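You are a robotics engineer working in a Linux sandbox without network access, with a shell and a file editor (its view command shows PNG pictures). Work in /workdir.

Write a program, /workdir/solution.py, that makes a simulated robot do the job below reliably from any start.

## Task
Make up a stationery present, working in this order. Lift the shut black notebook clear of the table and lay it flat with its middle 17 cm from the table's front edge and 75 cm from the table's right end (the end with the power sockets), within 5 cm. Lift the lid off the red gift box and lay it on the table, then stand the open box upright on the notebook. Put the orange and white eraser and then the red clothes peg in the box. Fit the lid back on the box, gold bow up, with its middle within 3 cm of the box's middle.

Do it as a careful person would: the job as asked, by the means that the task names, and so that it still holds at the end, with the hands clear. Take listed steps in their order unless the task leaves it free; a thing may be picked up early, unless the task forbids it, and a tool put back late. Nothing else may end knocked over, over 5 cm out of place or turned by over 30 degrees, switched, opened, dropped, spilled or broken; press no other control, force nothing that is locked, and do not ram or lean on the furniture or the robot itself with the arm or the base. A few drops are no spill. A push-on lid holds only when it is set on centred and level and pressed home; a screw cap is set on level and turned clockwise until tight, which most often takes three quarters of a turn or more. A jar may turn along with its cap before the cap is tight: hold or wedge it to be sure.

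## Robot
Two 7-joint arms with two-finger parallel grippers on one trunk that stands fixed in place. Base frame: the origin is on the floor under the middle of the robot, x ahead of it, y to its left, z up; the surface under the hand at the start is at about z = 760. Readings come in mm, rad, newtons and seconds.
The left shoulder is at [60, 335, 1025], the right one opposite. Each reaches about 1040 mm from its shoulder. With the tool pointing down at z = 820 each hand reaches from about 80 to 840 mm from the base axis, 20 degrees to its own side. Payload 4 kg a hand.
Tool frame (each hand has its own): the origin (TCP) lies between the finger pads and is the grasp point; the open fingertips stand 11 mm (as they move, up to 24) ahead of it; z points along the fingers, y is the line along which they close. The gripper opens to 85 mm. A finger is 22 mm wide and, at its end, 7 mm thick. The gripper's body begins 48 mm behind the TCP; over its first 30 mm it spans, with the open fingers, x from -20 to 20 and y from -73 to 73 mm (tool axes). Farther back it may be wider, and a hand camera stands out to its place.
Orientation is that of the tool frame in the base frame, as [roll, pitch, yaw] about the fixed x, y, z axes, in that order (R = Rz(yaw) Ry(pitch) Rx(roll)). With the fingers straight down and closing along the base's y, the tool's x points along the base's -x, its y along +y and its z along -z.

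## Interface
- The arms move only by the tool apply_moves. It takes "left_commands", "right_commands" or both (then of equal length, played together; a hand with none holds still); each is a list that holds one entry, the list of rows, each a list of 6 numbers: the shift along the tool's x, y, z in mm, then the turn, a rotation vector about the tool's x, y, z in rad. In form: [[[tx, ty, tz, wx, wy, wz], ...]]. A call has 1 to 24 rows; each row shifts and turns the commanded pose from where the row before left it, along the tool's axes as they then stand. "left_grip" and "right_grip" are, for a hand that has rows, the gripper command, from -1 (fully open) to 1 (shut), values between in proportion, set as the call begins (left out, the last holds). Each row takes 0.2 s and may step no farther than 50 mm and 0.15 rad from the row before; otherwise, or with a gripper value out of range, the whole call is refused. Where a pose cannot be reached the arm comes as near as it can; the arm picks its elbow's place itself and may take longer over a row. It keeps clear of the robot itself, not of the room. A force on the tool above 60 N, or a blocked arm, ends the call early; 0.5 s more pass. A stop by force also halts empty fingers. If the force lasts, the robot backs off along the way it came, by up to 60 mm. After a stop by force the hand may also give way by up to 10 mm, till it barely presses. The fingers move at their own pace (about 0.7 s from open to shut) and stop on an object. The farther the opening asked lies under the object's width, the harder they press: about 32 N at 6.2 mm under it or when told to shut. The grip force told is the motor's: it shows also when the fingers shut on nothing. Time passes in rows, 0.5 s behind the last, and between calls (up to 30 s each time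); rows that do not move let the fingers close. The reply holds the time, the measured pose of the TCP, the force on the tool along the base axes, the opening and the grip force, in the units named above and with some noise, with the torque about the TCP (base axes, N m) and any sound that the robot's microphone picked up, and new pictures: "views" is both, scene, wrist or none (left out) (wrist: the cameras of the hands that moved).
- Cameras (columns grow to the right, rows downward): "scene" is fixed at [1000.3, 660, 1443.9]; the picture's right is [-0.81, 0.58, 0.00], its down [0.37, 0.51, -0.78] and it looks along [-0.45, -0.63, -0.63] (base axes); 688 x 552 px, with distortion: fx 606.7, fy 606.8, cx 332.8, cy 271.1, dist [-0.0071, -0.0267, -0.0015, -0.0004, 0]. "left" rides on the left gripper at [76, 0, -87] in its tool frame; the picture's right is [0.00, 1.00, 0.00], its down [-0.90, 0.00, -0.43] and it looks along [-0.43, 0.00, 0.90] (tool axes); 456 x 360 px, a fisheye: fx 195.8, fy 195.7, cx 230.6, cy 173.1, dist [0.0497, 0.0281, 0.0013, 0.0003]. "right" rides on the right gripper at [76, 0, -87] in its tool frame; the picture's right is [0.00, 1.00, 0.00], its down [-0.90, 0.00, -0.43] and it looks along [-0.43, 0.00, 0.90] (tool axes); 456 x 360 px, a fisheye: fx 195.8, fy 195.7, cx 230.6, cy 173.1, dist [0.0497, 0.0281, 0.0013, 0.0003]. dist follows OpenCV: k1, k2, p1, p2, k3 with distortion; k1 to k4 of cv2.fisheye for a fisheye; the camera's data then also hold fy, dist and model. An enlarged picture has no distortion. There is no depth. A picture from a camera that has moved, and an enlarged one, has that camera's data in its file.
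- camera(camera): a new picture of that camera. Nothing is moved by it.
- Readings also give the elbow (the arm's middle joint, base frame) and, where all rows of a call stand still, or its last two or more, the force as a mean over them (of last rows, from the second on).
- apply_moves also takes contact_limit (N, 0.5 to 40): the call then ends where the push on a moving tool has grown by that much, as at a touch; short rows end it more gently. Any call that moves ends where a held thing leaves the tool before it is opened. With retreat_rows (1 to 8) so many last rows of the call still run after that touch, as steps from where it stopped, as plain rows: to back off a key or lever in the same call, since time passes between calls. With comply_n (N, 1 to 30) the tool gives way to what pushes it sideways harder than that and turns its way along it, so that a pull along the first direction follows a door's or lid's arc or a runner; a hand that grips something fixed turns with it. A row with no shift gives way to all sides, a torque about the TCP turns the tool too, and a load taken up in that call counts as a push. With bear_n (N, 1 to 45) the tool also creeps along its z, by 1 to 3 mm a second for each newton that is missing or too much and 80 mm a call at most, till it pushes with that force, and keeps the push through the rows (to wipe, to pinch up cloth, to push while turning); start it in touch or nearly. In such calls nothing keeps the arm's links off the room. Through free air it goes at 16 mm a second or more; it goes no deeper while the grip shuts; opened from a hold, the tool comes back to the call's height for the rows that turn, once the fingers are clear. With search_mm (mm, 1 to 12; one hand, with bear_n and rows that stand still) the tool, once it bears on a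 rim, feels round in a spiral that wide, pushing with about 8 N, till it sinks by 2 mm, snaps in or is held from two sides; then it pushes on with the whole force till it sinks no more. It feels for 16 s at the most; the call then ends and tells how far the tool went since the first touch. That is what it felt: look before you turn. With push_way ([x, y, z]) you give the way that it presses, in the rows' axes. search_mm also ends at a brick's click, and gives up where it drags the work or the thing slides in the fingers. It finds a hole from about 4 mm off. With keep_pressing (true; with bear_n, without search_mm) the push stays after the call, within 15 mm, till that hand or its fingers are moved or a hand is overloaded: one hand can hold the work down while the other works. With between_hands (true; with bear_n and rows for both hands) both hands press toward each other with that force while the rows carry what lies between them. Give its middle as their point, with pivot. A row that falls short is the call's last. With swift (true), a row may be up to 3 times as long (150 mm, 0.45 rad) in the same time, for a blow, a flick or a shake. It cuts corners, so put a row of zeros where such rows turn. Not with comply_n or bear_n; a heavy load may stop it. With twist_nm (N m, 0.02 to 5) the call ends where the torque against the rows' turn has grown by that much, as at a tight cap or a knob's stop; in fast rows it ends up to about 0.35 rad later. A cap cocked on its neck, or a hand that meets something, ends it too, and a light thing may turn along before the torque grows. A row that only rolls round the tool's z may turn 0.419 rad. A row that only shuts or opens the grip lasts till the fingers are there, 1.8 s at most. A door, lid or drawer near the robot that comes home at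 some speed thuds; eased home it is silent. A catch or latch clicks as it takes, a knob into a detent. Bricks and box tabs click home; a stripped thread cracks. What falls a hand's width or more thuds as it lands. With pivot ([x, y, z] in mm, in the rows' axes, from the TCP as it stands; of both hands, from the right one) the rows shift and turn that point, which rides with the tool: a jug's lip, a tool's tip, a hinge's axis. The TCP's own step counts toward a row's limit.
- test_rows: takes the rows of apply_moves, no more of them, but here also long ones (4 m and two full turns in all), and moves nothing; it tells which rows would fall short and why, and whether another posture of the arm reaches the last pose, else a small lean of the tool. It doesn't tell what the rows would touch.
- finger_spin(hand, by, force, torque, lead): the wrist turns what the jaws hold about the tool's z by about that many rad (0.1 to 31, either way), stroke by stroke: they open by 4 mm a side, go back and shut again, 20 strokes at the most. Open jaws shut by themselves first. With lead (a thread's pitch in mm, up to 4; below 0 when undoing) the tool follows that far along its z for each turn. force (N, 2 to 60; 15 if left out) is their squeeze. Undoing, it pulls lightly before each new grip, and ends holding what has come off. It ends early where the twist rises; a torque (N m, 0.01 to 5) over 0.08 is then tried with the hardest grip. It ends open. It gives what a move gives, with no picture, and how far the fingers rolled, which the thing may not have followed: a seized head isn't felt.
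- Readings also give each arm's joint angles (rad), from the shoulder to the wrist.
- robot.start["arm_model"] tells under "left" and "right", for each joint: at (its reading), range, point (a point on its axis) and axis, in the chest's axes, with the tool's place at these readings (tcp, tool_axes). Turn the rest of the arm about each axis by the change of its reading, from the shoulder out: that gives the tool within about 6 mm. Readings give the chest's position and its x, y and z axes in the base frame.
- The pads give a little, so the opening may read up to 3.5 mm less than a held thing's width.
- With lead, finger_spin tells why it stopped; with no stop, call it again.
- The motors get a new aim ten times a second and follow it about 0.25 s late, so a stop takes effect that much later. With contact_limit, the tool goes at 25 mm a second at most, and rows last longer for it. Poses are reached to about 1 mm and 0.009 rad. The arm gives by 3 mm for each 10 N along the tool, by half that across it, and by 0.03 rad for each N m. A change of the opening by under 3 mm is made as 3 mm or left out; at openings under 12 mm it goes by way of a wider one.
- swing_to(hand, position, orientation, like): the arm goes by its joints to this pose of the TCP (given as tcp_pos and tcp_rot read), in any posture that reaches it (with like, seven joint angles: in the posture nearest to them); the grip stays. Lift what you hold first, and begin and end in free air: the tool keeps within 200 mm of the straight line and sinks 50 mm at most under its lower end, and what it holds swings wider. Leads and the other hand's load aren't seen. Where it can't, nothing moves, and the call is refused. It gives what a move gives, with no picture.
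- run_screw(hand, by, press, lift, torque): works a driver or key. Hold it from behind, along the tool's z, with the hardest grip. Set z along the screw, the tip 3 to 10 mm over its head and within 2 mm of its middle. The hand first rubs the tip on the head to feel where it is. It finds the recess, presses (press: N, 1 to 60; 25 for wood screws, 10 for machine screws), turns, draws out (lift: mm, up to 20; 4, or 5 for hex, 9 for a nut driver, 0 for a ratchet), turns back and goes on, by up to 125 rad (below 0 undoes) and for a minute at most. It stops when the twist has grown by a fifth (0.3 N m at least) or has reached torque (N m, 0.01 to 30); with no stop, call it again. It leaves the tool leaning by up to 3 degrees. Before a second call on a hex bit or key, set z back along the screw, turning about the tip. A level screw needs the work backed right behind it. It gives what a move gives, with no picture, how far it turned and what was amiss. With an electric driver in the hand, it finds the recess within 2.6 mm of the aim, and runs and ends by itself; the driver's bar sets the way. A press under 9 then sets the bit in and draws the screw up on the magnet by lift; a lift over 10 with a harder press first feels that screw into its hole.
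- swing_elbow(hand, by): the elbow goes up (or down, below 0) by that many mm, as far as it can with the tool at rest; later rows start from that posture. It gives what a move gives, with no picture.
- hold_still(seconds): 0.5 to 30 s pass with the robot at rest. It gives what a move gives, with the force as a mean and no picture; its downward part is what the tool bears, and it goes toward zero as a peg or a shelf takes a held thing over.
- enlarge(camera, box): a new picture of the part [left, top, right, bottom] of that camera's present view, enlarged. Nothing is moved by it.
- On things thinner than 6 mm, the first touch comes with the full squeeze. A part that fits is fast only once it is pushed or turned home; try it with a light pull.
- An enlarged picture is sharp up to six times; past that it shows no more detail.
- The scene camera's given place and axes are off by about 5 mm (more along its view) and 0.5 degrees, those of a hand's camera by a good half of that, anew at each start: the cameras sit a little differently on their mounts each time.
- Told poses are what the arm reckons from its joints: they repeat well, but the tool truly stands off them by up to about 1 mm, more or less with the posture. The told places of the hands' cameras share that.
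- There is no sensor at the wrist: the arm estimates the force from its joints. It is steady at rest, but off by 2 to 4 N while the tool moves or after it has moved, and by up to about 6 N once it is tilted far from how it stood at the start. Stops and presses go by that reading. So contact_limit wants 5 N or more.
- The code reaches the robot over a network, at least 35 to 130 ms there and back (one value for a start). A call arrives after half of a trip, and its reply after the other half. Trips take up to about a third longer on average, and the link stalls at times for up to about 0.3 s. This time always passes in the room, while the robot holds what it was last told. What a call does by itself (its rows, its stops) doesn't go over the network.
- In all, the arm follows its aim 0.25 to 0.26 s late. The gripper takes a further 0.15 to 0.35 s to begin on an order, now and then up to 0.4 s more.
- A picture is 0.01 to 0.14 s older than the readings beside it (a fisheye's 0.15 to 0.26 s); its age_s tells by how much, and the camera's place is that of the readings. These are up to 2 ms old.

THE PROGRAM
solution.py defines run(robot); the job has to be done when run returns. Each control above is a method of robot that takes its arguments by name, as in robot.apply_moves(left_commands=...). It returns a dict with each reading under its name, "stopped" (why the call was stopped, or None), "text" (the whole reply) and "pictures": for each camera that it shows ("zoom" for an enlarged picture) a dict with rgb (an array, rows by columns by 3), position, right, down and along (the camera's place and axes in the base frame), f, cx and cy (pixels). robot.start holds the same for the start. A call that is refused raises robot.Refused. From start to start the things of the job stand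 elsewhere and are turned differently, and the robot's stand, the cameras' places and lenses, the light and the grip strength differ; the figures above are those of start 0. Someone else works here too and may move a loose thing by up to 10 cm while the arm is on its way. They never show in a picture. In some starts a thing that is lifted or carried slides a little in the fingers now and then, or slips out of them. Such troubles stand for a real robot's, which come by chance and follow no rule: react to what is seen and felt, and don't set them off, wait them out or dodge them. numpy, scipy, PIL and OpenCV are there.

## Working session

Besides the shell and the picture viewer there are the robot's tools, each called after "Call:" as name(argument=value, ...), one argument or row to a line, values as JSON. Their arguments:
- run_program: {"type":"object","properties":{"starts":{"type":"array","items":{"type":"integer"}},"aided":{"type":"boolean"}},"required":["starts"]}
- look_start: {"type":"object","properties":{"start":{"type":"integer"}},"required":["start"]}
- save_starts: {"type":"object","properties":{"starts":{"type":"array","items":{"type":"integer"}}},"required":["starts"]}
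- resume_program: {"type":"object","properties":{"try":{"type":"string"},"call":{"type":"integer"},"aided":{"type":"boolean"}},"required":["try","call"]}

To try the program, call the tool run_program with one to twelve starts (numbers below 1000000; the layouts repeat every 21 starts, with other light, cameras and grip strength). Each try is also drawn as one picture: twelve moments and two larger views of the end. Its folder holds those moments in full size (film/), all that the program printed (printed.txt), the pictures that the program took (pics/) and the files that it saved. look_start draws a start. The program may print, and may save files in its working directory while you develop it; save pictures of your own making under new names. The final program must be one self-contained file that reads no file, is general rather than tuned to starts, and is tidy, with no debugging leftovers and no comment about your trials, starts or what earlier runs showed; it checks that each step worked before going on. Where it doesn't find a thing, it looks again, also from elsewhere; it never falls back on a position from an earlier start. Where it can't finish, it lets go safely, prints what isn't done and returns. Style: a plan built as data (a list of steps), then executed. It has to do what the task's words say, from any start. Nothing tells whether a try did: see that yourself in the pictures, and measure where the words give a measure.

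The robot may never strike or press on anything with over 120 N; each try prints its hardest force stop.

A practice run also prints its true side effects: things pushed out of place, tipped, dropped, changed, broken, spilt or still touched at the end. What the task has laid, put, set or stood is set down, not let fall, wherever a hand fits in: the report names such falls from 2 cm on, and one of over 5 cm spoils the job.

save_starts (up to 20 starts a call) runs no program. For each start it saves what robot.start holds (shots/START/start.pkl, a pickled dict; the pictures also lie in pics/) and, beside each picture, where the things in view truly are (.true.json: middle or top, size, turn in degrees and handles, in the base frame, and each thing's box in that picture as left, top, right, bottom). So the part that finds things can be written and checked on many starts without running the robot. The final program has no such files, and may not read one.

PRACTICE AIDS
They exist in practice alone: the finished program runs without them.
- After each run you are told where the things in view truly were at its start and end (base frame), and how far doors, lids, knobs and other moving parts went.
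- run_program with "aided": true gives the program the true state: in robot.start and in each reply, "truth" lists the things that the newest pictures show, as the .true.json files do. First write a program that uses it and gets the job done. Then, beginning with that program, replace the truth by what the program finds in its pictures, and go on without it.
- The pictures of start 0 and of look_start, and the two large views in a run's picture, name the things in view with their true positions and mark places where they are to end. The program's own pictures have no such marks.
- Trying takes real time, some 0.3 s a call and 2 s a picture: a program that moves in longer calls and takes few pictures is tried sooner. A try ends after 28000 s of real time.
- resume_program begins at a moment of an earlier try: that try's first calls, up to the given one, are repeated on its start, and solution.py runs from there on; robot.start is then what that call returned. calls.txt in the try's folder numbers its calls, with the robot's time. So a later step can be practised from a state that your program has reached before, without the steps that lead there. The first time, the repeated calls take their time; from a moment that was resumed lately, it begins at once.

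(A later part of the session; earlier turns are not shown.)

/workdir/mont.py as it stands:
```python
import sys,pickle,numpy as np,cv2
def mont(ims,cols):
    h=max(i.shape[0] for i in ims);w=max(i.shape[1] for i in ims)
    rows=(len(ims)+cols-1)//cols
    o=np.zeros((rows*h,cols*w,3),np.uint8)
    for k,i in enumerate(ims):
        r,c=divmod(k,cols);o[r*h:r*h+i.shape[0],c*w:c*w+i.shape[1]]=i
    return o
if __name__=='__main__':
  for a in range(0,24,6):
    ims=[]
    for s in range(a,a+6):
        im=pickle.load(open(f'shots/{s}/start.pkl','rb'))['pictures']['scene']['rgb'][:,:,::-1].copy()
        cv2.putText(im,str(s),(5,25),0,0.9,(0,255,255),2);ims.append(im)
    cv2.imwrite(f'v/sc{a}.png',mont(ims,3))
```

```bash
cd /workdir; for D in $(ls -d runs/* | tail -4); do echo $D; ls $D | tr '\n' ' '; head -20 $D/printed.txt | cut -c1-120; done
```

```text
runs/011_start15
calls.txt data.pkl film film.png pics printed.txt solution.py l t 2.9 [500.5, 380.4, 1029.6] [ 0.5  0.4 -0.4] F [0.5, -2.6, -1.0] w 85.2 0.1 q7 1.684 el [ 199.  354. 1421.]
     [-0.03  0.01 -0.02 -0.01  0.    0.    0.01]
r t 17.8 [500.3, -699.4, 1029.8] [ 0.3  0.6 -0.2] F [-1.4, -0.3, -1.6] w 85.2 0.1 q7 2.276 el [ 257. -503. 1354.]
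     [-0.01  0.01  0.01 -0.03 -0.    0.02  0.01]
l t 49.4 [679.3, 102.8, 851.4] [-0.4 -0.1 -0.8] F [-1.9, -0.8, -0.4] w 45.2 0.0 q7 1.265 el [ 395.  256. 1269.]
l t 51.6 [679.4, 102.8, 851.7] [-0.3 -0.1 -0.5] F [-1.6, -0.5, 0.6] w 18.0 34.6 q7 1.265 el [ 394.  256. 1270.]
l t 53.5 [679.2, 102.7, 908.5] [-0.5 -0.2 -0.2] F [-1.1, -1.4, -1.3] w 18.0 34.6 q7 1.237 el [ 382.  259. 1286.]
l t 55.8 [678.7, 238.3, 918.6] [-1.   0.4 -0.1] F [-1.5, -2.7, -0.6] w 18.0 34.4 q7 1.581 el [ 346.  362. 1331.]
STOP stopped in row 11 (left hand): the force on the tool changed by as much as was asked; the 
l t 61.8 [709.4, 303.1, 816.1] [-0.3  0.2 12.4] F [-0.2, -1.3, 0.8] w 18.0 34.9 q7 1.587 el [ 415.  365. 1248.]
l t 64.0 [709.4, 303.1, 816.1] [0. 0. 0.] F [0.3, -1.1, 0.1] w 40.8 0.1 q7 1.587 el [ 415.  365. 1248.]
runs/011_start28
calls.txt data.pkl film film.png pics printed.txt solution.py l t 4.7 [499.8, 379.6, 1030.2] [-0.2 -0.4  0.2] F [-0.7, 0.0, 0.4] w 85.1 0.0 q7 1.679 el [ 197.  352. 1422.]
     [-0.02  0.   -0.01 -0.    0.01  0.    0.01]
r t 7.6 [499.7, -700.0, 1030.3] [-0.3  0.   0.3] F [0.8, 1.4, -0.9] w 85.1 0.1 q7 2.274 el [ 255. -502. 1355.]
     [-0.01  0.01 -0.   -0.02  0.    0.01  0.01]
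l t 41.7 [579.6, 152.9, 851.0] [-0.1 -0.  -1.2] F [1.0, 0.3, 0.8] w 45.2 0.1 q7 1.309 el [ 335.  301. 1342.]
l t 43.9 [579.6, 152.9, 851.1] [-0.1 -0.  -1.1] F [1.2, 0.1, 0.9] w 18.1 41.9 q7 1.309 el [ 335.  301. 1342.]
l t 45.9 [579.9, 152.8, 907.6] [ 0.2 -0.1 -1.1] F [0.7, 0.0, -0.8] w 18.1 42.1 q7 1.281 el [ 311.  304. 1362.]
l t 48.1 [579.2, 287.4, 917.3] [-0.5 -0.5 -1.4] F [0.7, -1.3, -1.1] w 18.1 41.8 q7 1.726 el [ 274.  398. 1381.]
STOP stopped in row 11 (left hand): the force on the tool changed by as much as was asked; the 
l t 54.4 [609.8, 352.2, 815.8] [ 0.1 -0.7 12.1] F [0.3, 0.1, 1.6] w 18.1 41.5 q7 1.686 el [ 356.  410. 1313.]
l t 56.3 [609.8, 352.2, 815.7] [ 0.   0.  -0.1] F [0.6, -0.2, 1.4] w 40.5 0.0 q7 1.686 el [ 356.  411. 1313.]
runs/011_start34
calls.txt data.pkl film film.png pics printed.txt solution.py l t 3.3 [500.1, 379.9, 1030.0] [ 0.1 -0.1  0. ] F [-0.6, 0.3, 0.4] w 85.2 0.1 q7 1.677 el [ 197.  355. 1422.]
     [-0.04  0.   -0.03 -0.    0.01  0.    0.  ]
r t 6.6 [501.1, -699.3, 1031.1] [1.1 0.7 1.1] F [-0.2, -1.0, 0.2] w 85.2 0.1 q7 2.271 el [ 255. -502. 1356.]
     [-0.01  0.01 -0.   -0.02  0.    0.    0.01]
l t 38.5 [629.7, 103.0, 851.4] [ 0.   0.1 -0.8] F [-1.5, -0.1, -0.7] w 45.3 0.0 q7 1.211 el [ 369.  271. 1305.]
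l t 40.7 [629.7, 103.1, 851.9] [ 0.   0.2 -0.3] F [-0.3, 0.9, -0.7] w 18.0 40.3 q7 1.213 el [ 367.  272. 1306.]
l t 42.7 [630.0, 103.1, 908.2] [ 0.3  0.2 -0.5] F [1.2, 1.1, -1.8] w 18.0 40.4 q7 1.19 el [ 350.  275. 1325.]
l t 45.0 [629.2, 237.9, 917.7] [-0.5 -0.  -1. ] F [-0.4, -0.5, 0.4] w 18.0 40.7 q7 1.566 el [ 312.  378. 1358.]
STOP stopped in row 11 (left hand): the force on the tool changed by as much as was asked; the 
l t 51.3 [659.7, 302.7, 816.0] [ 0.  -0.2 12.3] F [-0.6, 2.9, 0.2] w 18.0 40.7 q7 1.555 el [ 385.  384. 1286.]
l t 53.5 [658.9, 302.7, 815.8] [-0.8  0.  -0.2] F [-1.1, 0.6, 0.6] w 40.3 0.1 q7 1.557 el [ 386.  385. 1284.]
runs/011_start7
calls.txt data.pkl film film.png pics printed.txt solution.py l t 4.1 [500.0, 379.5, 1030.1] [ 0.  -0.5  0.1] F [0.8, -0.2, 0.9] w 85.2 0.0 q7 1.688 el [ 198.  351. 1422.]
     [-0.01  0.    0.   -0.    0.    0.    0.02]
r t 7.1 [499.8, -700.4, 1030.0] [-0.2 -0.4  0. ] F [0.5, 0.5, -0.2] w 85.2 0.1 q7 2.267 el [ 255. -504. 1354.]
     [-0.02  0.01 -0.01 -0.02  0.01  0.01  0.  ]
l t 40.3 [579.5, 152.7, 851.3] [-0.2 -0.2 -0.9] F [0.5, -0.5, -0.4] w 45.2 0.0 q7 1.318 el [ 335.  299. 1341.]
l t 42.5 [579.6, 152.7, 851.6] [-0.1 -0.2 -0.6] F [0.6, -0.4, -0.2] w 17.9 37.5 q7 1.318 el [ 335.  299. 1342.]
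l t 44.5 [579.9, 152.6, 908.5] [ 0.2 -0.3 -0.2] F [-0.5, -1.0, -0.2] w 17.9 37.9 q7 1.292 el [ 311.  302. 1362.]
l t 46.7 [579.4, 287.6, 918.1] [-0.3 -0.3 -0.6] F [-0.6, -1.0, -1.2] w 17.9 37.2 q7 1.726 el [ 274.  396. 1381.]
STOP stopped in row 11 (left hand): the force on the tool changed by as much as was asked; the 
l t 52.7 [609.4, 352.4, 816.1] [-0.3 -0.5 12.4] F [0.2, 1.2, 0.4] w 17.9 37.5 q7 1.691 el [ 356.  409. 1313.]
l t 54.7 [609.3, 352.4, 815.9] [-0.1  0.  -0.2] F [0.0, 1.0, 0.8] w 40.4 0.1 q7 1.691 el [ 356.  409. 1313.]
```

```bash
cd /workdir; python3 - <<'E'
import pickle,cv2
from mont import mont
D=pickle.load(open('runs/011_start28/data.pkl','rb'))
ims=[]
for d in D:
    im=d['pic']['rgb'][:,:,::-1].copy();cv2.putText(im,d['tag'],(5,20),0,0.7,(0,255,255),2);ims.append(im)
D=pickle.load(open('runs/011_start34/data.pkl','rb'))
ims+= [d['pic']['rgb'][:,:,::-1] for d in D if d['tag'] in('nb','sR2')]
cv2.imwrite('v/a.png',mont(ims,4))
E
```

```text
(no output)
```

View /workdir/v/a.png

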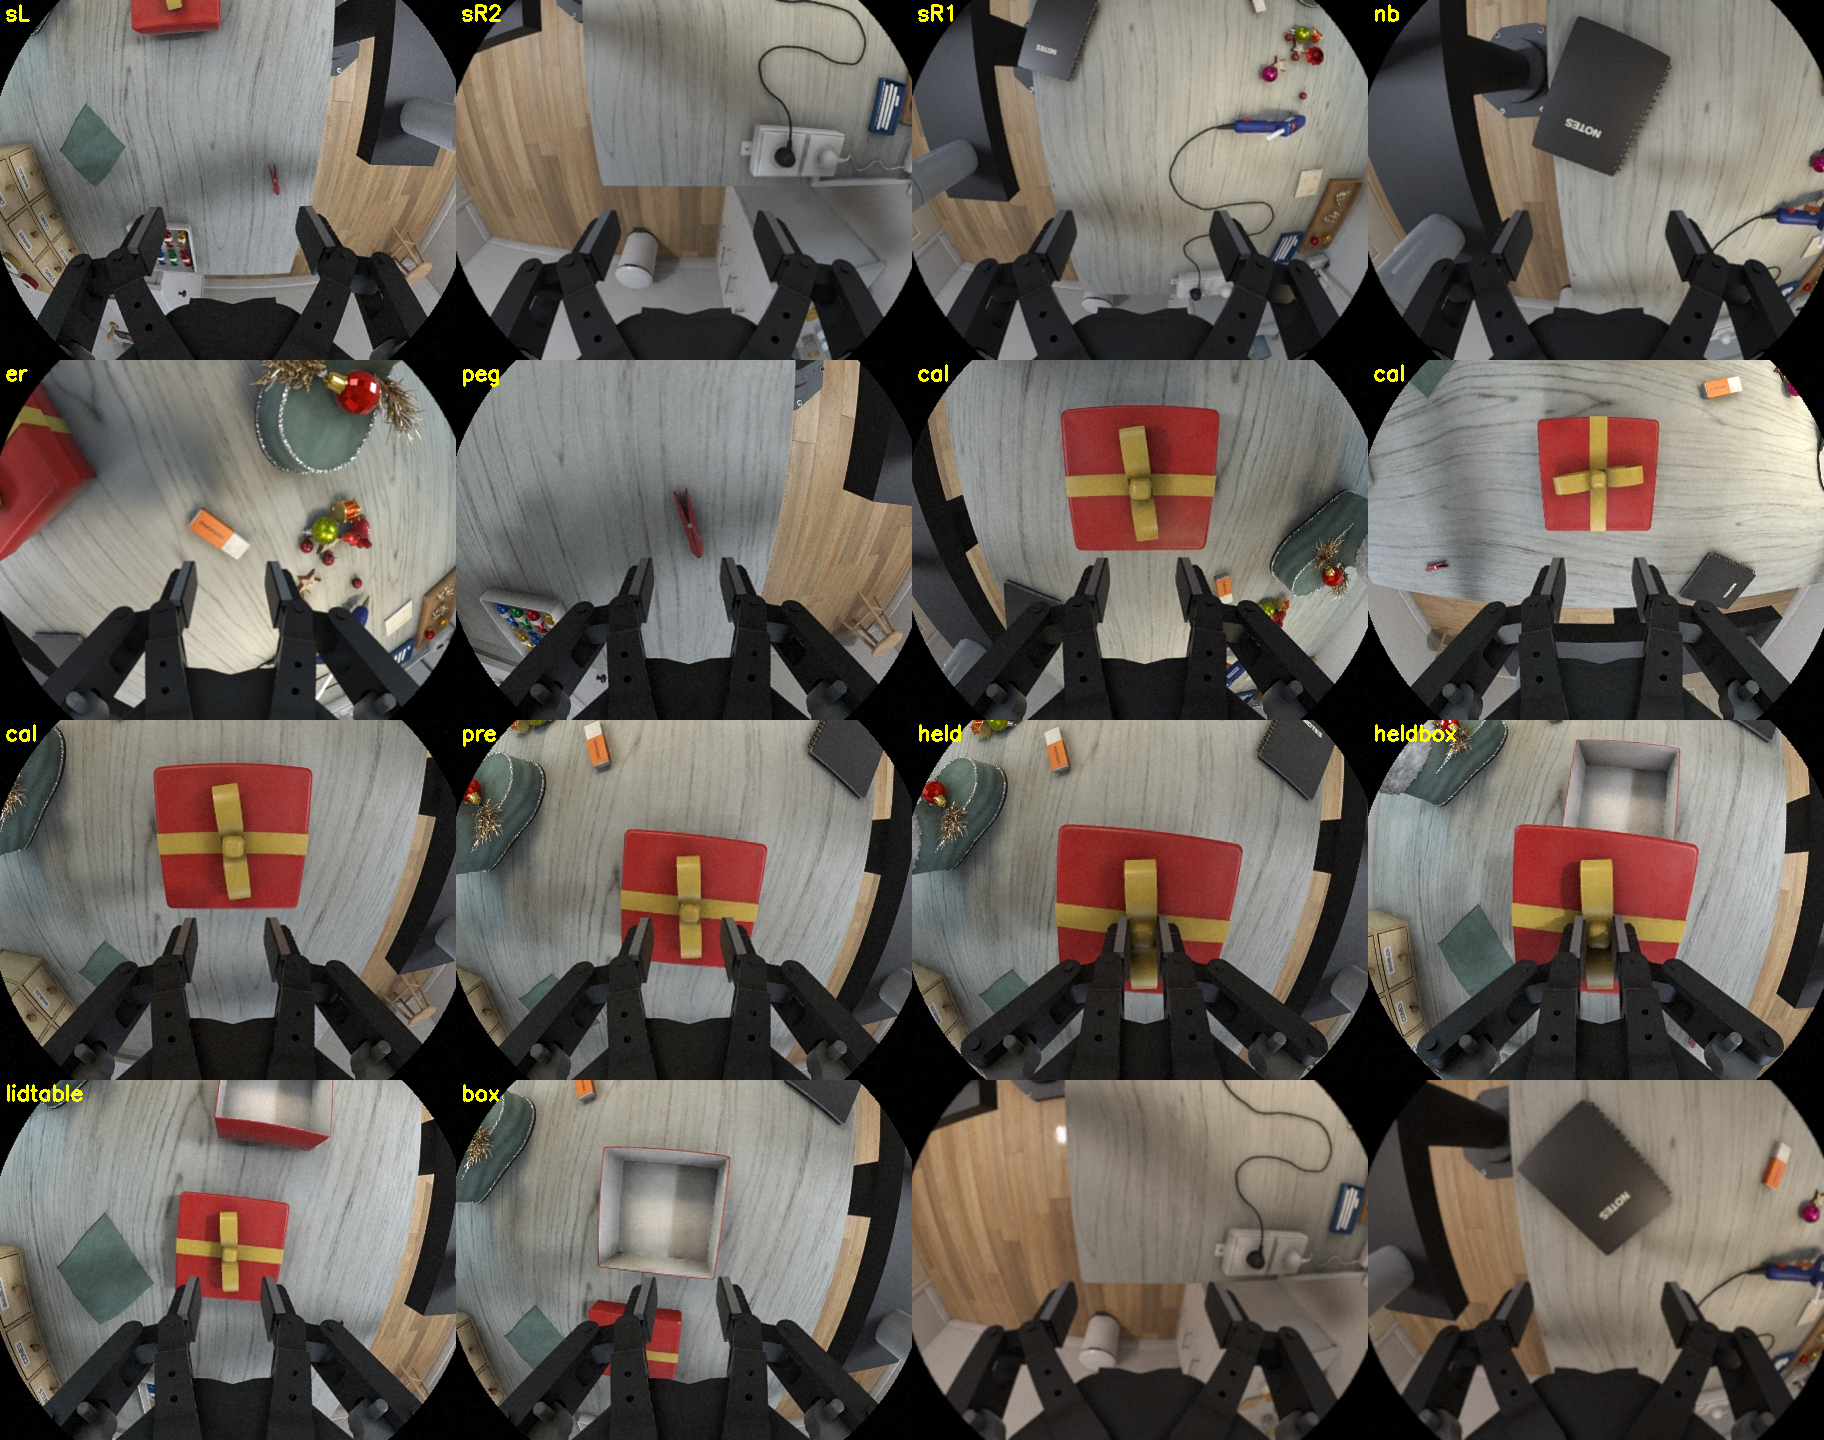

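```bash
cd /workdir && ls && cat dev/mo.py && cat dev/e8.py
```

```text
dev
m.py
mont.py
pics
runs
shots
solution.py
start0
tab.py
v
import numpy as np, cv2
from scipy.spatial.transform import Rotation as Rot
DOWN=np.diag([-1.,1,-1])
def rz(a): return Rot.from_rotvec([0,0,a]).as_matrix()
def wrap(a,period=2*np.pi): return (a+period/2)%period-period/2
class Pose:
    def __init__(s,p,yaw,tilt=(0,0)):
        s.p=np.array(p,float);s.yaw=float(yaw);s.tilt=np.array(tilt,float)
    @property
    def R(s): return Rot.from_rotvec([*s.tilt,0]).as_matrix()@rz(s.yaw)@DOWN
    @staticmethod
    def of(p,R,near):
        M=R@DOWN; ax=np.cross([0,0,1.],M[:,2]);n=np.linalg.norm(ax)
        t=ax*(np.arctan2(n,M[2,2])/n if n>1e-9 else 0)
        Z=Rot.from_rotvec(-t).as_matrix()@M
        return Pose(p,near+wrap(np.arctan2(Z[1,0],Z[0,0])-near),t[:2])
    def mix(s,o,k): return Pose(s.p+(o.p-s.p)*k,s.yaw+(o.yaw-s.yaw)*k,s.tilt+(o.tilt-s.tilt)*k)
    def by(s,*d): return Pose(s.p+d,s.yaw,s.tilt)
def tip(w): return 10.5+np.sqrt(57.15**2-(w/2-5.5)**2)-43.6
class M:
    def __init__(s,robot):
        s.r=robot;s.last=robot.start
        s.cmd={h:Pose([0,0,0],0) for h in('left','right')}
        for h in s.cmd:s.cmd[h]=s.pose(h)
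    def pose(s,h): return Pose.of(s.last[h+'_tcp_pos'],Rot.from_euler('xyz',s.last[h+'_tcp_rot']).as_matrix(),s.cmd[h].yaw)
    def go(s,step=40,rest=0,grip=None,quiet=False,**k):
        T={h:k.pop(h) for h in('left','right') if h in k}
        n=max(1,*[int(np.ceil(max(np.linalg.norm(t.p-s.cmd[h].p)/step,(abs(t.yaw-s.cmd[h].yaw)+np.linalg.norm(t.tilt-s.cmd[h].tilt))/min(.14,step*.012)))) for h,t in T.items()])
        P={h:[s.cmd[h].mix(t,min(1,i/n)) for i in range(n+1+rest)] for h,t in T.items()}
        if grip is not None:
            for h in T:k[h+'_grip']=float(1-2*grip/85)
        for i in range(0,n+rest,24):
            a={h+'_commands':[[[*map(float,u.R.T@(v.p-u.p)),*map(float,Rot.from_matrix(u.R.T@v.R).as_rotvec())] for u,v in zip(p[i:i+24],p[i+1:i+25])]] for h,p in P.items()}
            s.last=s.r.apply_moves(**a,**k)
            for h,p in P.items(): s.cmd[h]=p[min(i+24,n+rest)]
            if s.last['stopped']:
                print('STOP',s.last['stopped'][:90])
                for h in T:s.cmd[h]=s.pose(h)
                break
        if not quiet:
            for h,t in T.items():s.show(h,t.p)
        return s.last['stopped']
    def grip(s,h,w): s.go(grip=w,rest=4,**{h:s.cmd[h]})
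    def show(s,h,p=None):
        l=s.last
        print(h[0],'t',l['time'],l[h+'_tcp_pos'],'' if p is None else np.round(np.array(l[h+'_tcp_pos'])-p,1),'F',l[h+'_ft_force'],'w',l[h+'_width'],l[h+'_finger_force'],'q7',l[h+'_joint angles'][6],'el',np.round(l[h+'_elbow']))
    def truth(s,name,rep=None):
        return next((x for x in (rep or s.last)['truth'] if x['name']==name),None)
    def see(s,*names,cam='scene'):
        r=s.r.camera(camera=cam)
        for n in names:
            t=s.truth(n,r);print('   TRUE',n,t and (t['centre'],t['yaw'],t['tilt'],t['foot_top_z']))
        return [s.truth(n,r) for n in names]
import pickle
def nominal(h,P):
    sg=1 if h=='left' else -1
    w=P.p-309.5*P.R[:,2]-[60,335*sg,1025]
    hd=np.arctan2(w[1],w[0]);d=min(np.linalg.norm(w),734)
    q4=np.pi-np.arccos((421**2+314.4**2-d*d)/(2*421*314.4))
    q2=np.arctan2(np.hypot(*w[:2]),w[2])-np.arccos((421**2+d*d-314.4**2)/(2*421*d))
    return [float(v) for v in(-sg*hd,q2,0,q4,0,np.pi-q2-q4,np.pi-sg*(P.yaw-hd))]
def swing(m,h,P):
    m.last=m.r.swing_to(hand=h,position=[float(v) for v in P.p],orientation=[float(v) for v in Rot.from_matrix(P.R).as_euler('xyz')],like=nominal(h,P))
    m.cmd[h]=P;m.show(h,P.p);print('    ',np.round(np.array(m.last[h+'_joint angles'])-nominal(h,P),2))
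def run(robot):
    m=M(robot);H=np.pi/2;D=[]
    def shot(h,tag):
        r=robot.camera(camera=h);D.append(dict(tag=tag,hand=h,pic=r['pictures'][h],truth=r['truth'],last={k:v for k,v in m.last.items() if k.startswith(h)}))
    T={t['name']:t for t in robot.start['truth']}
    swing(m,'left',Pose([500,380,1030],H));swing(m,'right',Pose([500,-700,1030],-H))
    m.go(left=m.cmd['left'],right=m.cmd['right'],quiet=True);shot('left','sL');shot('right','sR2')
    m.go(right=Pose([520,-280,1030],-H),rest=1,quiet=True);shot('right','sR1')
    c=T['notebook']['centre']
    m.go(right=Pose([c[0],c[1]-60,900],-H),rest=1,quiet=True);shot('right','nb')
    c=T['eraser']['centre']
    m.go(right=Pose([c[0],c[1],860],-H-.5,(0,-.15)),rest=1,grip=45,quiet=True);shot('right','er')
    m.go(right=Pose([450,-450,950],-H),quiet=True)
    c=T['clothes peg']['centre']
    m.go(left=Pose([c[0],c[1],920],H),grip=45,quiet=True)
    if abs(c[1]-T['gift box']['centre'][1])>140: m.go(left=Pose([c[0],c[1],850],H),rest=1,quiet=True)
    shot('left','peg')
    m.go(left=Pose([c[0],c[1],920],H),quiet=True)
    k=T['gift box']['centre']
    for yaw,z in((3*H,900),(2*H,950),(H,900)):
        P=Pose([k[0],k[1],z],yaw);P=P.by(*(-45*P.R[:,0]))
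        m.go(left=P,rest=2,quiet=True);shot('left','cal')
    k=m.truth('gift box')['centre'];ya=np.radians(m.truth('gift box')['yaw']+90)
    B=H+np.radians(6)+ya;t=-.21*np.array([np.cos(B-H),np.sin(B-H)])
    def at(z,dx=0,dy=0):
        P=Pose([k[0]+dx,k[1]+dy,z],B,t);return P.by(*(-14*P.R[:,2]))
    m.go(left=at(880),rest=1,quiet=True);shot('left','pre')
    m.go(left=at(838.5),step=10,contact_limit=8,rest=1);m.grip('left',0)
    m.go(left=at(895),step=10,rest=1);shot('left','held')
    P=at(905,0,135);P.tilt=P.tilt+[-.125,-.125]
    m.go(left=P,step=20,rest=1);shot('left','heldbox')
    m.go(left=at(895,30,200),step=20,quiet=True)
    m.go(left=at(790,30,200),step=10,contact_limit=6);m.grip('left',40)
    m.go(left=at(900,30,200),rest=1,quiet=True);shot('left','lidtable')
    m.go(left=at(890,-30,45),rest=1,quiet=True);shot('left','box')
    pickle.dump(D,open('data.pkl','wb'))
```

```bash
cd /workdir && cat dev/e7.py && cat dev/e3.py && cat dev/e5.py && cat tab.py mont.py m.py
```

```text
def run(robot):
    m=M(robot);H=np.pi/2
    k=np.array(m.truth('gift box',robot.start)['centre'])
    B=H+np.radians(6)
    m.go(left=Pose([k[0],k[1],900],B),grip=45)
    m.go(left=Pose([k[0],k[1],851],B),step=10,contact_limit=8,rest=2)
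    m.grip('left',0);m.see('box lid','gift box',cam='left')
    G=m.cmd['left']; Rg=G.R; pg=G.p-np.array([k[0],k[1],796.])   # tool in lid frame
    m.go(left=G.by(0,0,45),step=8,quiet=True)
    for err in ((0,0,0),(3,3,0),(-3,-3,0),(3,-3,0),(-3,3,0),(0,0,2),(0,0,-2),(0,0,0),(2,2,-1),(-2,-2,1),(-2,2,-1),(2,-2,1)):
        print('ERR',err)
        box=m.truth('gift box',robot.camera(camera='left'))
        c=np.array([box['centre'][0]+err[0],box['centre'][1]+err[1],822.]);a=np.radians(box['yaw']+90+err[2])
        s=np.array([-1,1,0.]) if c[0]<650 else np.array([1,-1,0.])
        def at(ax,ay,z,slope):
            T=Rot.from_rotvec(np.cross([0,0,1],s)*slope).as_matrix()
            o=np.array([s[0]*(60.5+ax),s[1]*(60.5+ay),z])-T@(s*62.3)
            return Pose.of(c+rz(a)@(o+T@pg),rz(a)@T@Rg,B)
        S=.125
        m.go(left=at(5,5,10,S),step=10,quiet=True)
        st=m.go(left=at(5,5,-11,S),step=4,quiet=True,contact_limit=6)
        if not st:
            m.go(left=at(-2,5,-11,S),step=2,quiet=True)
            m.go(left=at(-2,-2,-11,S),step=2,quiet=True)
            m.go(left=at(-3,-3,-11,S),step=1,quiet=True)
            m.go(left=at(-4.5,-4.5,-11,0),step=1.5,quiet=True,contact_limit=6)
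            m.go(left=at(-3.5,-3.5,-28,0),step=4,contact_limit=6,quiet=True)
        m.see('box lid','gift box',cam='left')
        m.go(left=m.cmd['left'].by(0,0,45),step=8,quiet=True)
def run(robot):
    b=B(robot)
    nb=b.truth('notebook',robot.start)
    c=np.array(nb['centre'])
    yaw=np.radians(nb['yaw'])-np.pi   # closing axis along the long side
    b.go('right',[c[0],c[1],810],down(yaw),grip=gcmd(82))
    b.go('right',[c[0],c[1],775],down(yaw),step=5,contact_limit=6)
    b.last=robot.apply_moves(right_commands=[[[0.]*6]*5],bear_n=14,keep_pressing=True);b.show('right')
    p,R=b.pose('right')
    b.go('right',[c[0]-30,c[1]-100,p[2]],R,step=10,bear_n=14,keep_pressing=True)
    b.see('notebook')
    b.go('right',[c[0]-30,c[1]-100,p[2]],down(-np.pi),step=10,bear_n=14,keep_pressing=True)
    b.see('notebook')
    b.go('right',[c[0]-30,c[1]-20,p[2]],down(-np.pi),step=25,bear_n=14)
    b.see('notebook')
    p,R=b.pose('right')
    b.go('right',p+[0,0,70],R)
    nb,=b.see('notebook')
    c=np.array(nb['centre']);a=np.radians(nb['yaw'])
    u=np.array([-np.sin(a),np.cos(a),0])
    b.go('right',c-u*120+[0,0,95],down(-3*np.pi/2+a),grip=gcmd(60))
    b.spin('left',3*np.pi/2)
    lean=0.2
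    RL=down(-np.pi/2+a,lean);RR=down(np.pi/2+a,lean)
    b.both((c+u*105+[0,0,85],RL),(c-u*105+[0,0,85],RR),left_grip=gcmd(60))
    z=760+1.5+(tip(60)-.5)*np.cos(lean)+11*np.sin(lean)-c[2]
    b.both((c+u*105+[0,0,z],RL),(c-u*105+[0,0,z],RR),step=15,contact_limit=8)
    b.both((c+u*93+[0,0,z],RL),(c-u*93+[0,0,z],RR),step=5)
    for d in (90,88,86):
        b.both((c+u*d+[0,0,z],RL),(c-u*d+[0,0,z],RR),step=1)
    b.see('notebook')
    (pl,_),(pr,_)=b.pose('left'),b.pose('right')
    b.both((pl+[0,0,50],RL),(pr+[0,0,50],RR),step=8)
    b.see('notebook');b.see(cam='left')
    (pl,_),(pr,_)=b.pose('left'),b.pose('right')
    d=np.array([580,-120,0])-c;d[2]=0
    b.both((pl+d,RL),(pr+d,RR),step=12)
    b.see('notebook')
def run(robot):
    m=M(robot);H=np.pi/2
    k=np.array(m.truth('gift box',robot.start)['centre'])
    nb=m.truth('notebook',robot.start);er=m.truth('eraser',robot.start);pg=m.truth('clothes peg',robot.start)
    m.go(left=Pose([500,350,1050],H),right=Pose([500,-600,1050],-H),rest=1);m.see(cam='left');m.see(cam='right')
    m.go(left=Pose([500,120,1050],H),right=Pose([500,-250,1050],-H),rest=1);m.see(cam='left');m.see(cam='right')
    m.go(right=Pose([500,-300,1050],-.2,(0,-.9)));m.see(cam='right')
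    m.go(right=Pose([500,-450,1050],-.2,(0,-.9)));m.see(cam='right')
    m.go(right=Pose([450,-450,1050],-H))
    B=H+np.radians(6)
    m.go(left=Pose([k[0],k[1],900],B),grip=45)
    m.go(left=Pose([k[0],k[1],852],B),step=10,contact_limit=8,rest=2)
    m.grip('left',0);m.see('box lid','gift box',cam='left')
    m.go(left=Pose([k[0],k[1],895],B),step=8)
    m.go(left=Pose([k[0],k[1]+190,895],B),step=25)
    m.go(left=Pose([k[0],k[1]+190,810],B),step=10,contact_limit=6)
    m.grip('left',45)
    m.go(left=m.cmd['left'].by(0,0,100));m.see('box lid','gift box',cam='left')
    m.go(left=Pose([k[0],k[1]+60,910],np.pi),grip=30);m.see(cam='left')
    m.go(left=Pose([k[0],k[1]+60,818],np.pi),step=10,contact_limit=6,rest=2);m.see(cam='left')
    m.grip('left',0)
    m.go(left=m.cmd['left'].by(0,0,35),step=8);m.see('gift box',cam='left')
    c=nb['centre']
    m.go(left=Pose([c[0],c[1]+60,853],np.pi),step=25);m.see('gift box',cam='left')
    m.go(left=m.cmd['left'].by(0,0,-30),step=4,contact_limit=6)
    m.grip('left',30)
    m.go(left=m.cmd['left'].by(0,0,70),step=15);box,_=m.see('gift box','notebook',cam='left')
    m.go(left=Pose([500,250,950],H))
    for h,t,sg in(('right',er,-1),('left',pg,1)):
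        a=sg*(.4+(sg*np.radians(t['yaw'])-.4)%np.pi);c=t['centre']
        m.go(grip=45,**{h:Pose([c[0],c[1],870],a)});m.see(cam=h)
        m.go(step=10,contact_limit=6,rest=2,**{h:Pose([c[0],c[1],786],a)})
        m.grip(h,0);m.see(t['name'],cam=h)
        m.go(step=15,**{h:Pose([c[0],c[1],880],a)});m.see(t['name'],cam=h)
        c=box['centre']
        m.go(step=25,**{h:Pose([c[0],c[1]+sg*22,880],sg*np.pi)});m.see(t['name'],cam=h)
        m.go(step=8,contact_limit=6,**{h:Pose([c[0],c[1]+sg*22,795],sg*np.pi)});m.see(t['name'],'gift box')
        m.grip(h,m.last[h+'_width']+12)
        m.go(step=15,**{h:m.cmd[h].by(0,0,110)});m.see(t['name'],'gift box',cam=h)
        m.go(**{h:Pose([450,sg*450,950],sg*H)})
import json,pickle,glob,sys
for s in range(40):
    T={}
    for c in ['scene','left','right']:
        for t in json.load(open(f'shots/{s}/pics/000_{c}.true.json'))['things']:
            T.setdefault(t['name'],t).setdefault('in',[]) ; T[t['name']]['in'].append(c[0])
    st=pickle.load(open(f'shots/{s}/start.pkl','rb'))
    print('---',s,'cam',st['pictures']['scene']['position'],st['pictures']['scene']['along'],st['pictures']['scene']['f'],st['pictures']['left']['f'], 'L',st['left_tcp_pos'],'R',st['right_tcp_pos'])
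    for n,t in T.items():
        if 'leg' in n: continue
        print('   ',n,t.get('centre',t.get('top')),t.get('size'),t.get('yaw'),t.get('tilt'),t.get('foot_top_z'),''.join(t['in']))
import sys,pickle,numpy as np,cv2
def mont(ims,cols):
    h=max(i.shape[0] for i in ims);w=max(i.shape[1] for i in ims)
    rows=(len(ims)+cols-1)//cols
    o=np.zeros((rows*h,cols*w,3),np.uint8)
    for k,i in enumerate(ims):
        r,c=divmod(k,cols);o[r*h:r*h+i.shape[0],c*w:c*w+i.shape[1]]=i
    return o
if __name__=='__main__':
  for a in range(0,24,6):
    ims=[]
    for s in range(a,a+6):
        im=pickle.load(open(f'shots/{s}/start.pkl','rb'))['pictures']['scene']['rgb'][:,:,::-1].copy()
        cv2.putText(im,str(s),(5,25),0,0.9,(0,255,255),2);ims.append(im)
    cv2.imwrite(f'v/sc{a}.png',mont(ims,3))
import sys,cv2
from mont import mont
out,cols=sys.argv[1],int(sys.argv[2])
cv2.imwrite(out,mont([cv2.imread(f) for f in sys.argv[3:]],cols))
```

```bash
cd /workdir && ls runs runs/011_start7 runs/011_start7/pics && python3 -c "
import pickle,numpy as np,cv2
from mont import mont
D=pickle.load(open('runs/011_start7/data.pkl','rb'))
print([d['tag'] for d in D])
p=D[0]['pic'];print({k:v for k,v in p.items() if k!='rgb'})
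print(D[0]['last'])
print(D[0]['truth'])
ims=[]
for d in D:
    im=d['pic']['rgb'][:,:,::-1].copy();cv2.putText(im,d['tag'],(5,20),0,.7,(0,255,255),2);ims.append(im)
cv2.imwrite('v/a.png',mont(ims,4))
"; python3 tab.py | head -30
```

```text
runs:
003_start0
004_start0
005_start0
006_start0
007_start0
008_start0
009_start1
010_start1
011_start15
011_start28
011_start34
011_start7

runs/011_start7:
calls.txt
data.pkl
film
film.png
pics
printed.txt
solution.py

runs/011_start7/pics:
000_left.json
000_left.png
000_right.json
000_right.png
000_scene.json
000_scene.png
005_left.json
005_left.png
006_right.json
006_right.png
008_right.json
008_right.png
011_right.json
011_right.png
013_right.json
013_right.png
018_left.json
018_left.png
023_left.json
023_left.png
025_left.json
025_left.png
028_left.json
028_left.png
030_left.json
030_left.png
035_left.json
035_left.png
037_left.json
037_left.png
044_left.json
044_left.png
046_left.json
046_left.png
['sL', 'sR2', 'sR1', 'nb', 'er', 'peg', 'cal', 'cal', 'cal', 'pre', 'held', 'heldbox', 'lidtable', 'box']
{'position': array([ 499.4,  302. , 1116.1]), 'right': array([-1.0e+00,  3.5e-03,  8.0e-04]), 'down': array([0.0036, 0.9018, 0.4321]), 'along': array([ 8.000e-04,  4.321e-01, -9.018e-01]), 'f': 195.8, 'cx': 230.6, 'cy': 173.1, 'fy': 195.7, 'dist': array([0.0497, 0.0281, 0.0013, 0.0003]), 'model': 'fisheye', 'age_s': 0.188}
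{'left_tcp_pos': [500.0, 379.5, 1030.2], 'left_tcp_rot': [3.14, 0.002, -1.573], 'left_ft_force': [1.3, -0.4, 0.8], 'left_mean force': [1.44, -0.39, 0.76], 'left_wrist_torque': [0.03, 0.07, -0.04], 'left_width': 85.2, 'left_finger_force': 0.0, 'left_joint angles': [-0.11, 0.339, 0.005, 1.497, 0.0, 1.307, 1.688], 'left_elbow': [197.9, 350.9, 1422.1], "left joints allow a turn about the tool's z of": [1.571, -5.76]}
[{'name': 'notebook', 'centre': [372.0, -101.0, 766.0], 'size': [110.0, 150.0, 13.0], 'yaw': 157.0, 'tilt': 0, 'foot_top_z': [760.0, 773.0]}, {'name': 'front strip', 'top': [440.0, 0.0, 760.0], 'size': [1480.0, 230.0], 'yaw': -90.0}, {'name': 'box lid', 'centre': [580.0, 150.0, 822.0], 'size': [129.0, 129.0, 52.0], 'yaw': -90.0, 'tilt': 0, 'foot_top_z': [796.0, 848.0]}, {'name': 'craft table', 'centre': [745.0, 0.0, 380.0], 'size': [1640.0, 860.0, 760.0], 'yaw': -90.0, 'tilt': 0, 'foot_top_z': [0.0, 760.0]}, {'name': 'gift box', 'centre': [580.0, 150.0, 791.0], 'size': [121.0, 121.0, 62.0], 'yaw': -90.0, 'tilt': 0, 'foot_top_z': [760.0, 822.0]}, {'name': 'eraser', 'centre': [713.0, -25.0, 766.0], 'size': [62.0, 22.0, 12.0], 'yaw': -69.0, 'tilt': 0, 'foot_top_z': [760.0, 772.0]}, {'name': 'clothes peg', 'centre': [411.0, 492.0, 764.0], 'size': [72.0, 6.0, 9.0], 'yaw': 106.0, 'tilt': 0, 'foot_top_z': [760.0, 769.0]}, {'name': 'glue gun plug', 'centre': [673.0, -735.0, 806.0], 'size': [36.0, 36.0, 50.0], 'yaw': 180.0, 'tilt': 0, 'foot_top_z': [781.0, 831.0]}, {'name': 'red clothes peg leg', 'centre': [404.0, 494.0, 764.0], 'moves': 'turns', 'axis': [0.0, 0.0, 1.0], 'pivot': [409.0, 489.0, 764.0], 'now': -0.0, 'shut_open': [0.0, 15.0]}, {'name': 'lamp plug', 'centre': [767.0, -735.0, 806.0], 'size': [36.0, 36.0, 50.0], 'yaw': 90.0, 'tilt': 0, 'foot_top_z': [781.0, 831.0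]}, {'name': 'glue gun cord', 'centre': [696.0, -487.0, 766.0], 'corners': [[858.0, -503.0, 762.0], [660.0, -273.0, 765.0], [573.0, -366.0, 762.0], [673.0, -703.0, 817.0]], 'top_z': 817.0}, {'name': 'wrapped sweet', 'centre': [621.0, 651.0, 772.0], 'size': [61.0, 21.0, 16.0], 'yaw': -99.0, 'tilt': 0, 'foot_top_z': [764.0, 780.0]}, {'name': 'wrapped sweet', 'centre': [657.0, 651.0, 772.0], 'size': [61.0, 21.0, 16.0], 'yaw': -90.0, 'tilt': 0, 'foot_top_z': [764.0, 780.0]}, {'name': 'velvet offcut', 'centre': [811.0, 418.0, 761.0], 'corners': [[907.0, 416.0, 761.0], [827.0, 514.0, 761.0], [715.0, 416.0, 762.0], [796.0, 317.0, 761.0]], 'top_z': 763.0, 'own_corners': [[796.0, 317.0, 761.0], [907.0, 416.0, 761.0], [827.0, 514.0, 761.0], [715.0, 416.0, 762.0]], 'lies_open': 1.0}, {'name': 'wrapped sweet', 'centre': [693.0, 651.0, 772.0], 'size': [61.0, 21.0, 16.0], 'yaw': -88.0, 'tilt': 0, 'foot_top_z': [764.0, 780.0]}, {'name': 'wrapped sweet', 'centre': [729.0, 651.0, 772.0], 'size': [61.0, 21.0, 16.0], 'yaw': -79.0, 'tilt': 0, 'foot_top_z': [764.0, 780.0]}]
--- 0 cam [1000.3  660.  1443.9] [-0.4519 -0.6309 -0.6307] 606.7 195.8 L [431.8, 156.3, 1049.3] R [424.6, -176.4, 1091.3]
    notebook [565.0, -224.0, 766.0] [110.0, 150.0, 13.0] 65.0 0 [760.0, 773.0] slr
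    front strip [540.0, -50.0, 760.0] [1480.0, 230.0] -90.0 None None slr
    box lid [680.0, 100.0, 822.0] [129.0, 129.0, 52.0] -90.0 0 [796.0, 848.0] slr
    craft table [845.0, -50.0, 380.0] [1640.0, 860.0, 760.0] -90.0 0 [0.0, 760.0] slr
    gift box [680.0, 100.0, 791.0] [121.0, 121.0, 62.0] -90.0 0 [760.0, 822.0] slr
    eraser [721.0, -85.0, 766.0] [62.0, 22.0, 12.0] -98.0 0 [760.0, 772.0] slr
    clothes peg [606.0, 443.0, 764.0] [72.0, 6.0, 9.0] -144.0 0 [760.0, 769.0] slr
--- 1 cam [ 218.  -695.5 1351.7] [ 0.3433  0.7535 -0.5606] 651.0 195.8 L [427.8, 168.2, 1089.7] R [412.8, -201.9, 1120.1]
    notebook [465.0, -275.0, 766.0] [110.0, 150.0, 13.0] 178.0 0 [760.0, 773.0] slr
    front strip [490.0, -100.0, 760.0] [1480.0, 230.0] -90.0 None None slr
    box lid [630.0, 50.0, 822.0] [129.0, 129.0, 52.0] -90.0 0 [796.0, 848.0] slr
    craft table [795.0, -100.0, 380.0] [1640.0, 860.0, 760.0] -90.0 0 [0.0, 760.0] slr
    gift box [630.0, 50.0, 791.0] [121.0, 121.0, 62.0] -90.0 0 [760.0, 822.0] slr
    eraser [709.0, -213.0, 766.0] [62.0, 22.0, 12.0] 81.0 0 [760.0, 772.0] slr
    clothes peg [466.0, 144.0, 764.0] [72.0, 6.0, 9.0] 47.0 0 [760.0, 769.0] slr
--- 2 cam [ 890.1  760.5 1846.6] [-0.2755 -0.6152 -0.7387] 754.5 195.8 L [439.9, 134.8, 1049.9] R [413.6, -200.3, 1075.4]
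    notebook [525.0, -372.0, 766.0] [110.0, 150.0, 13.0] 114.0 0 [760.0, 773.0] slr
    front strip [540.0, -50.0, 760.0] [1480.0, 230.0] -90.0 None None slr
    box lid [680.0, 100.0, 822.0] [129.0, 129.0, 52.0] -90.0 0 [796.0, 848.0] slr
    craft table [845.0, -50.0, 380.0] [1640.0, 860.0, 760.0] -90.0 0 [0.0, 760.0] slr
    gift box [680.0, 100.0, 791.0] [121.0, 121.0, 62.0] -90.0 0 [760.0, 822.0] slr
    eraser [758.0, -190.0, 766.0] [62.0, 22.0, 12.0] 65.0 0 [760.0, 772.0] slr
    clothes peg [447.0, 336.0, 764.0] [72.0, 6.0, 9.0] -156.0 0 [760.0, 769.0] slr
--- 3 cam [1065.1  793.7 1653.7] [-0.4083 -0.6761 -0.6134] 754.5 195.8 L [454.2, 71.3, 1041.4] R [461.8, -287.2, 1073.5]
    notebook [517.0, -502.0, 766.0] [110.0, 150.0, 13.0] 126.0 0 [760.0, 773.0] slr
    front strip [490.0, -100.0, 760.0] [1480.0, 230.0] -90.0 None None slr
    box lid [630.0, 50.0, 822.0] [129.0, 129.0, 52.0] -90.0 0 [796.0, 848.0] slr
    craft table [795.0, -100.0, 380.0] [1640.0, 860.0, 760.0] -90.0 0 [0.0, 760.0] slr
    gift box [630.0, 50.0, 791.0] [121.0, 121.0, 62.0] -90.0 0 [760.0, 822.0] slrTraceback (most recent call last):
  File "/workdir/tab.py", line 8, in <module>
    print('---',s,'cam',st['pictures']['scene']['position'],st['pictures']['scene']['along'],st['pictures']['scene']['f'],st['pictures']['left']['f'], 'L',st['left_tcp_pos'],'R',st['right_tcp_pos'])
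    ~~~~~^^^^^^^^^^^^^^^^^^^^^^^^^^^^^^^^^^^^^^^^^^^^^^^^^^^^^^^^^^^^^^^^^^^^^^^^^^^^^^^^^^^^^^^^^^^^^^^^^^^^^^^^^^^^^^^^^^^^^^^^^^^^^^^^^^^^^^^^^^^^^^^^^^^^^^^^^^^^^^^^^^^^^^^^^^^^^^^^^^^^^^^^^^^^^
BrokenPipeError: [Errno 32] Broken pipe
```

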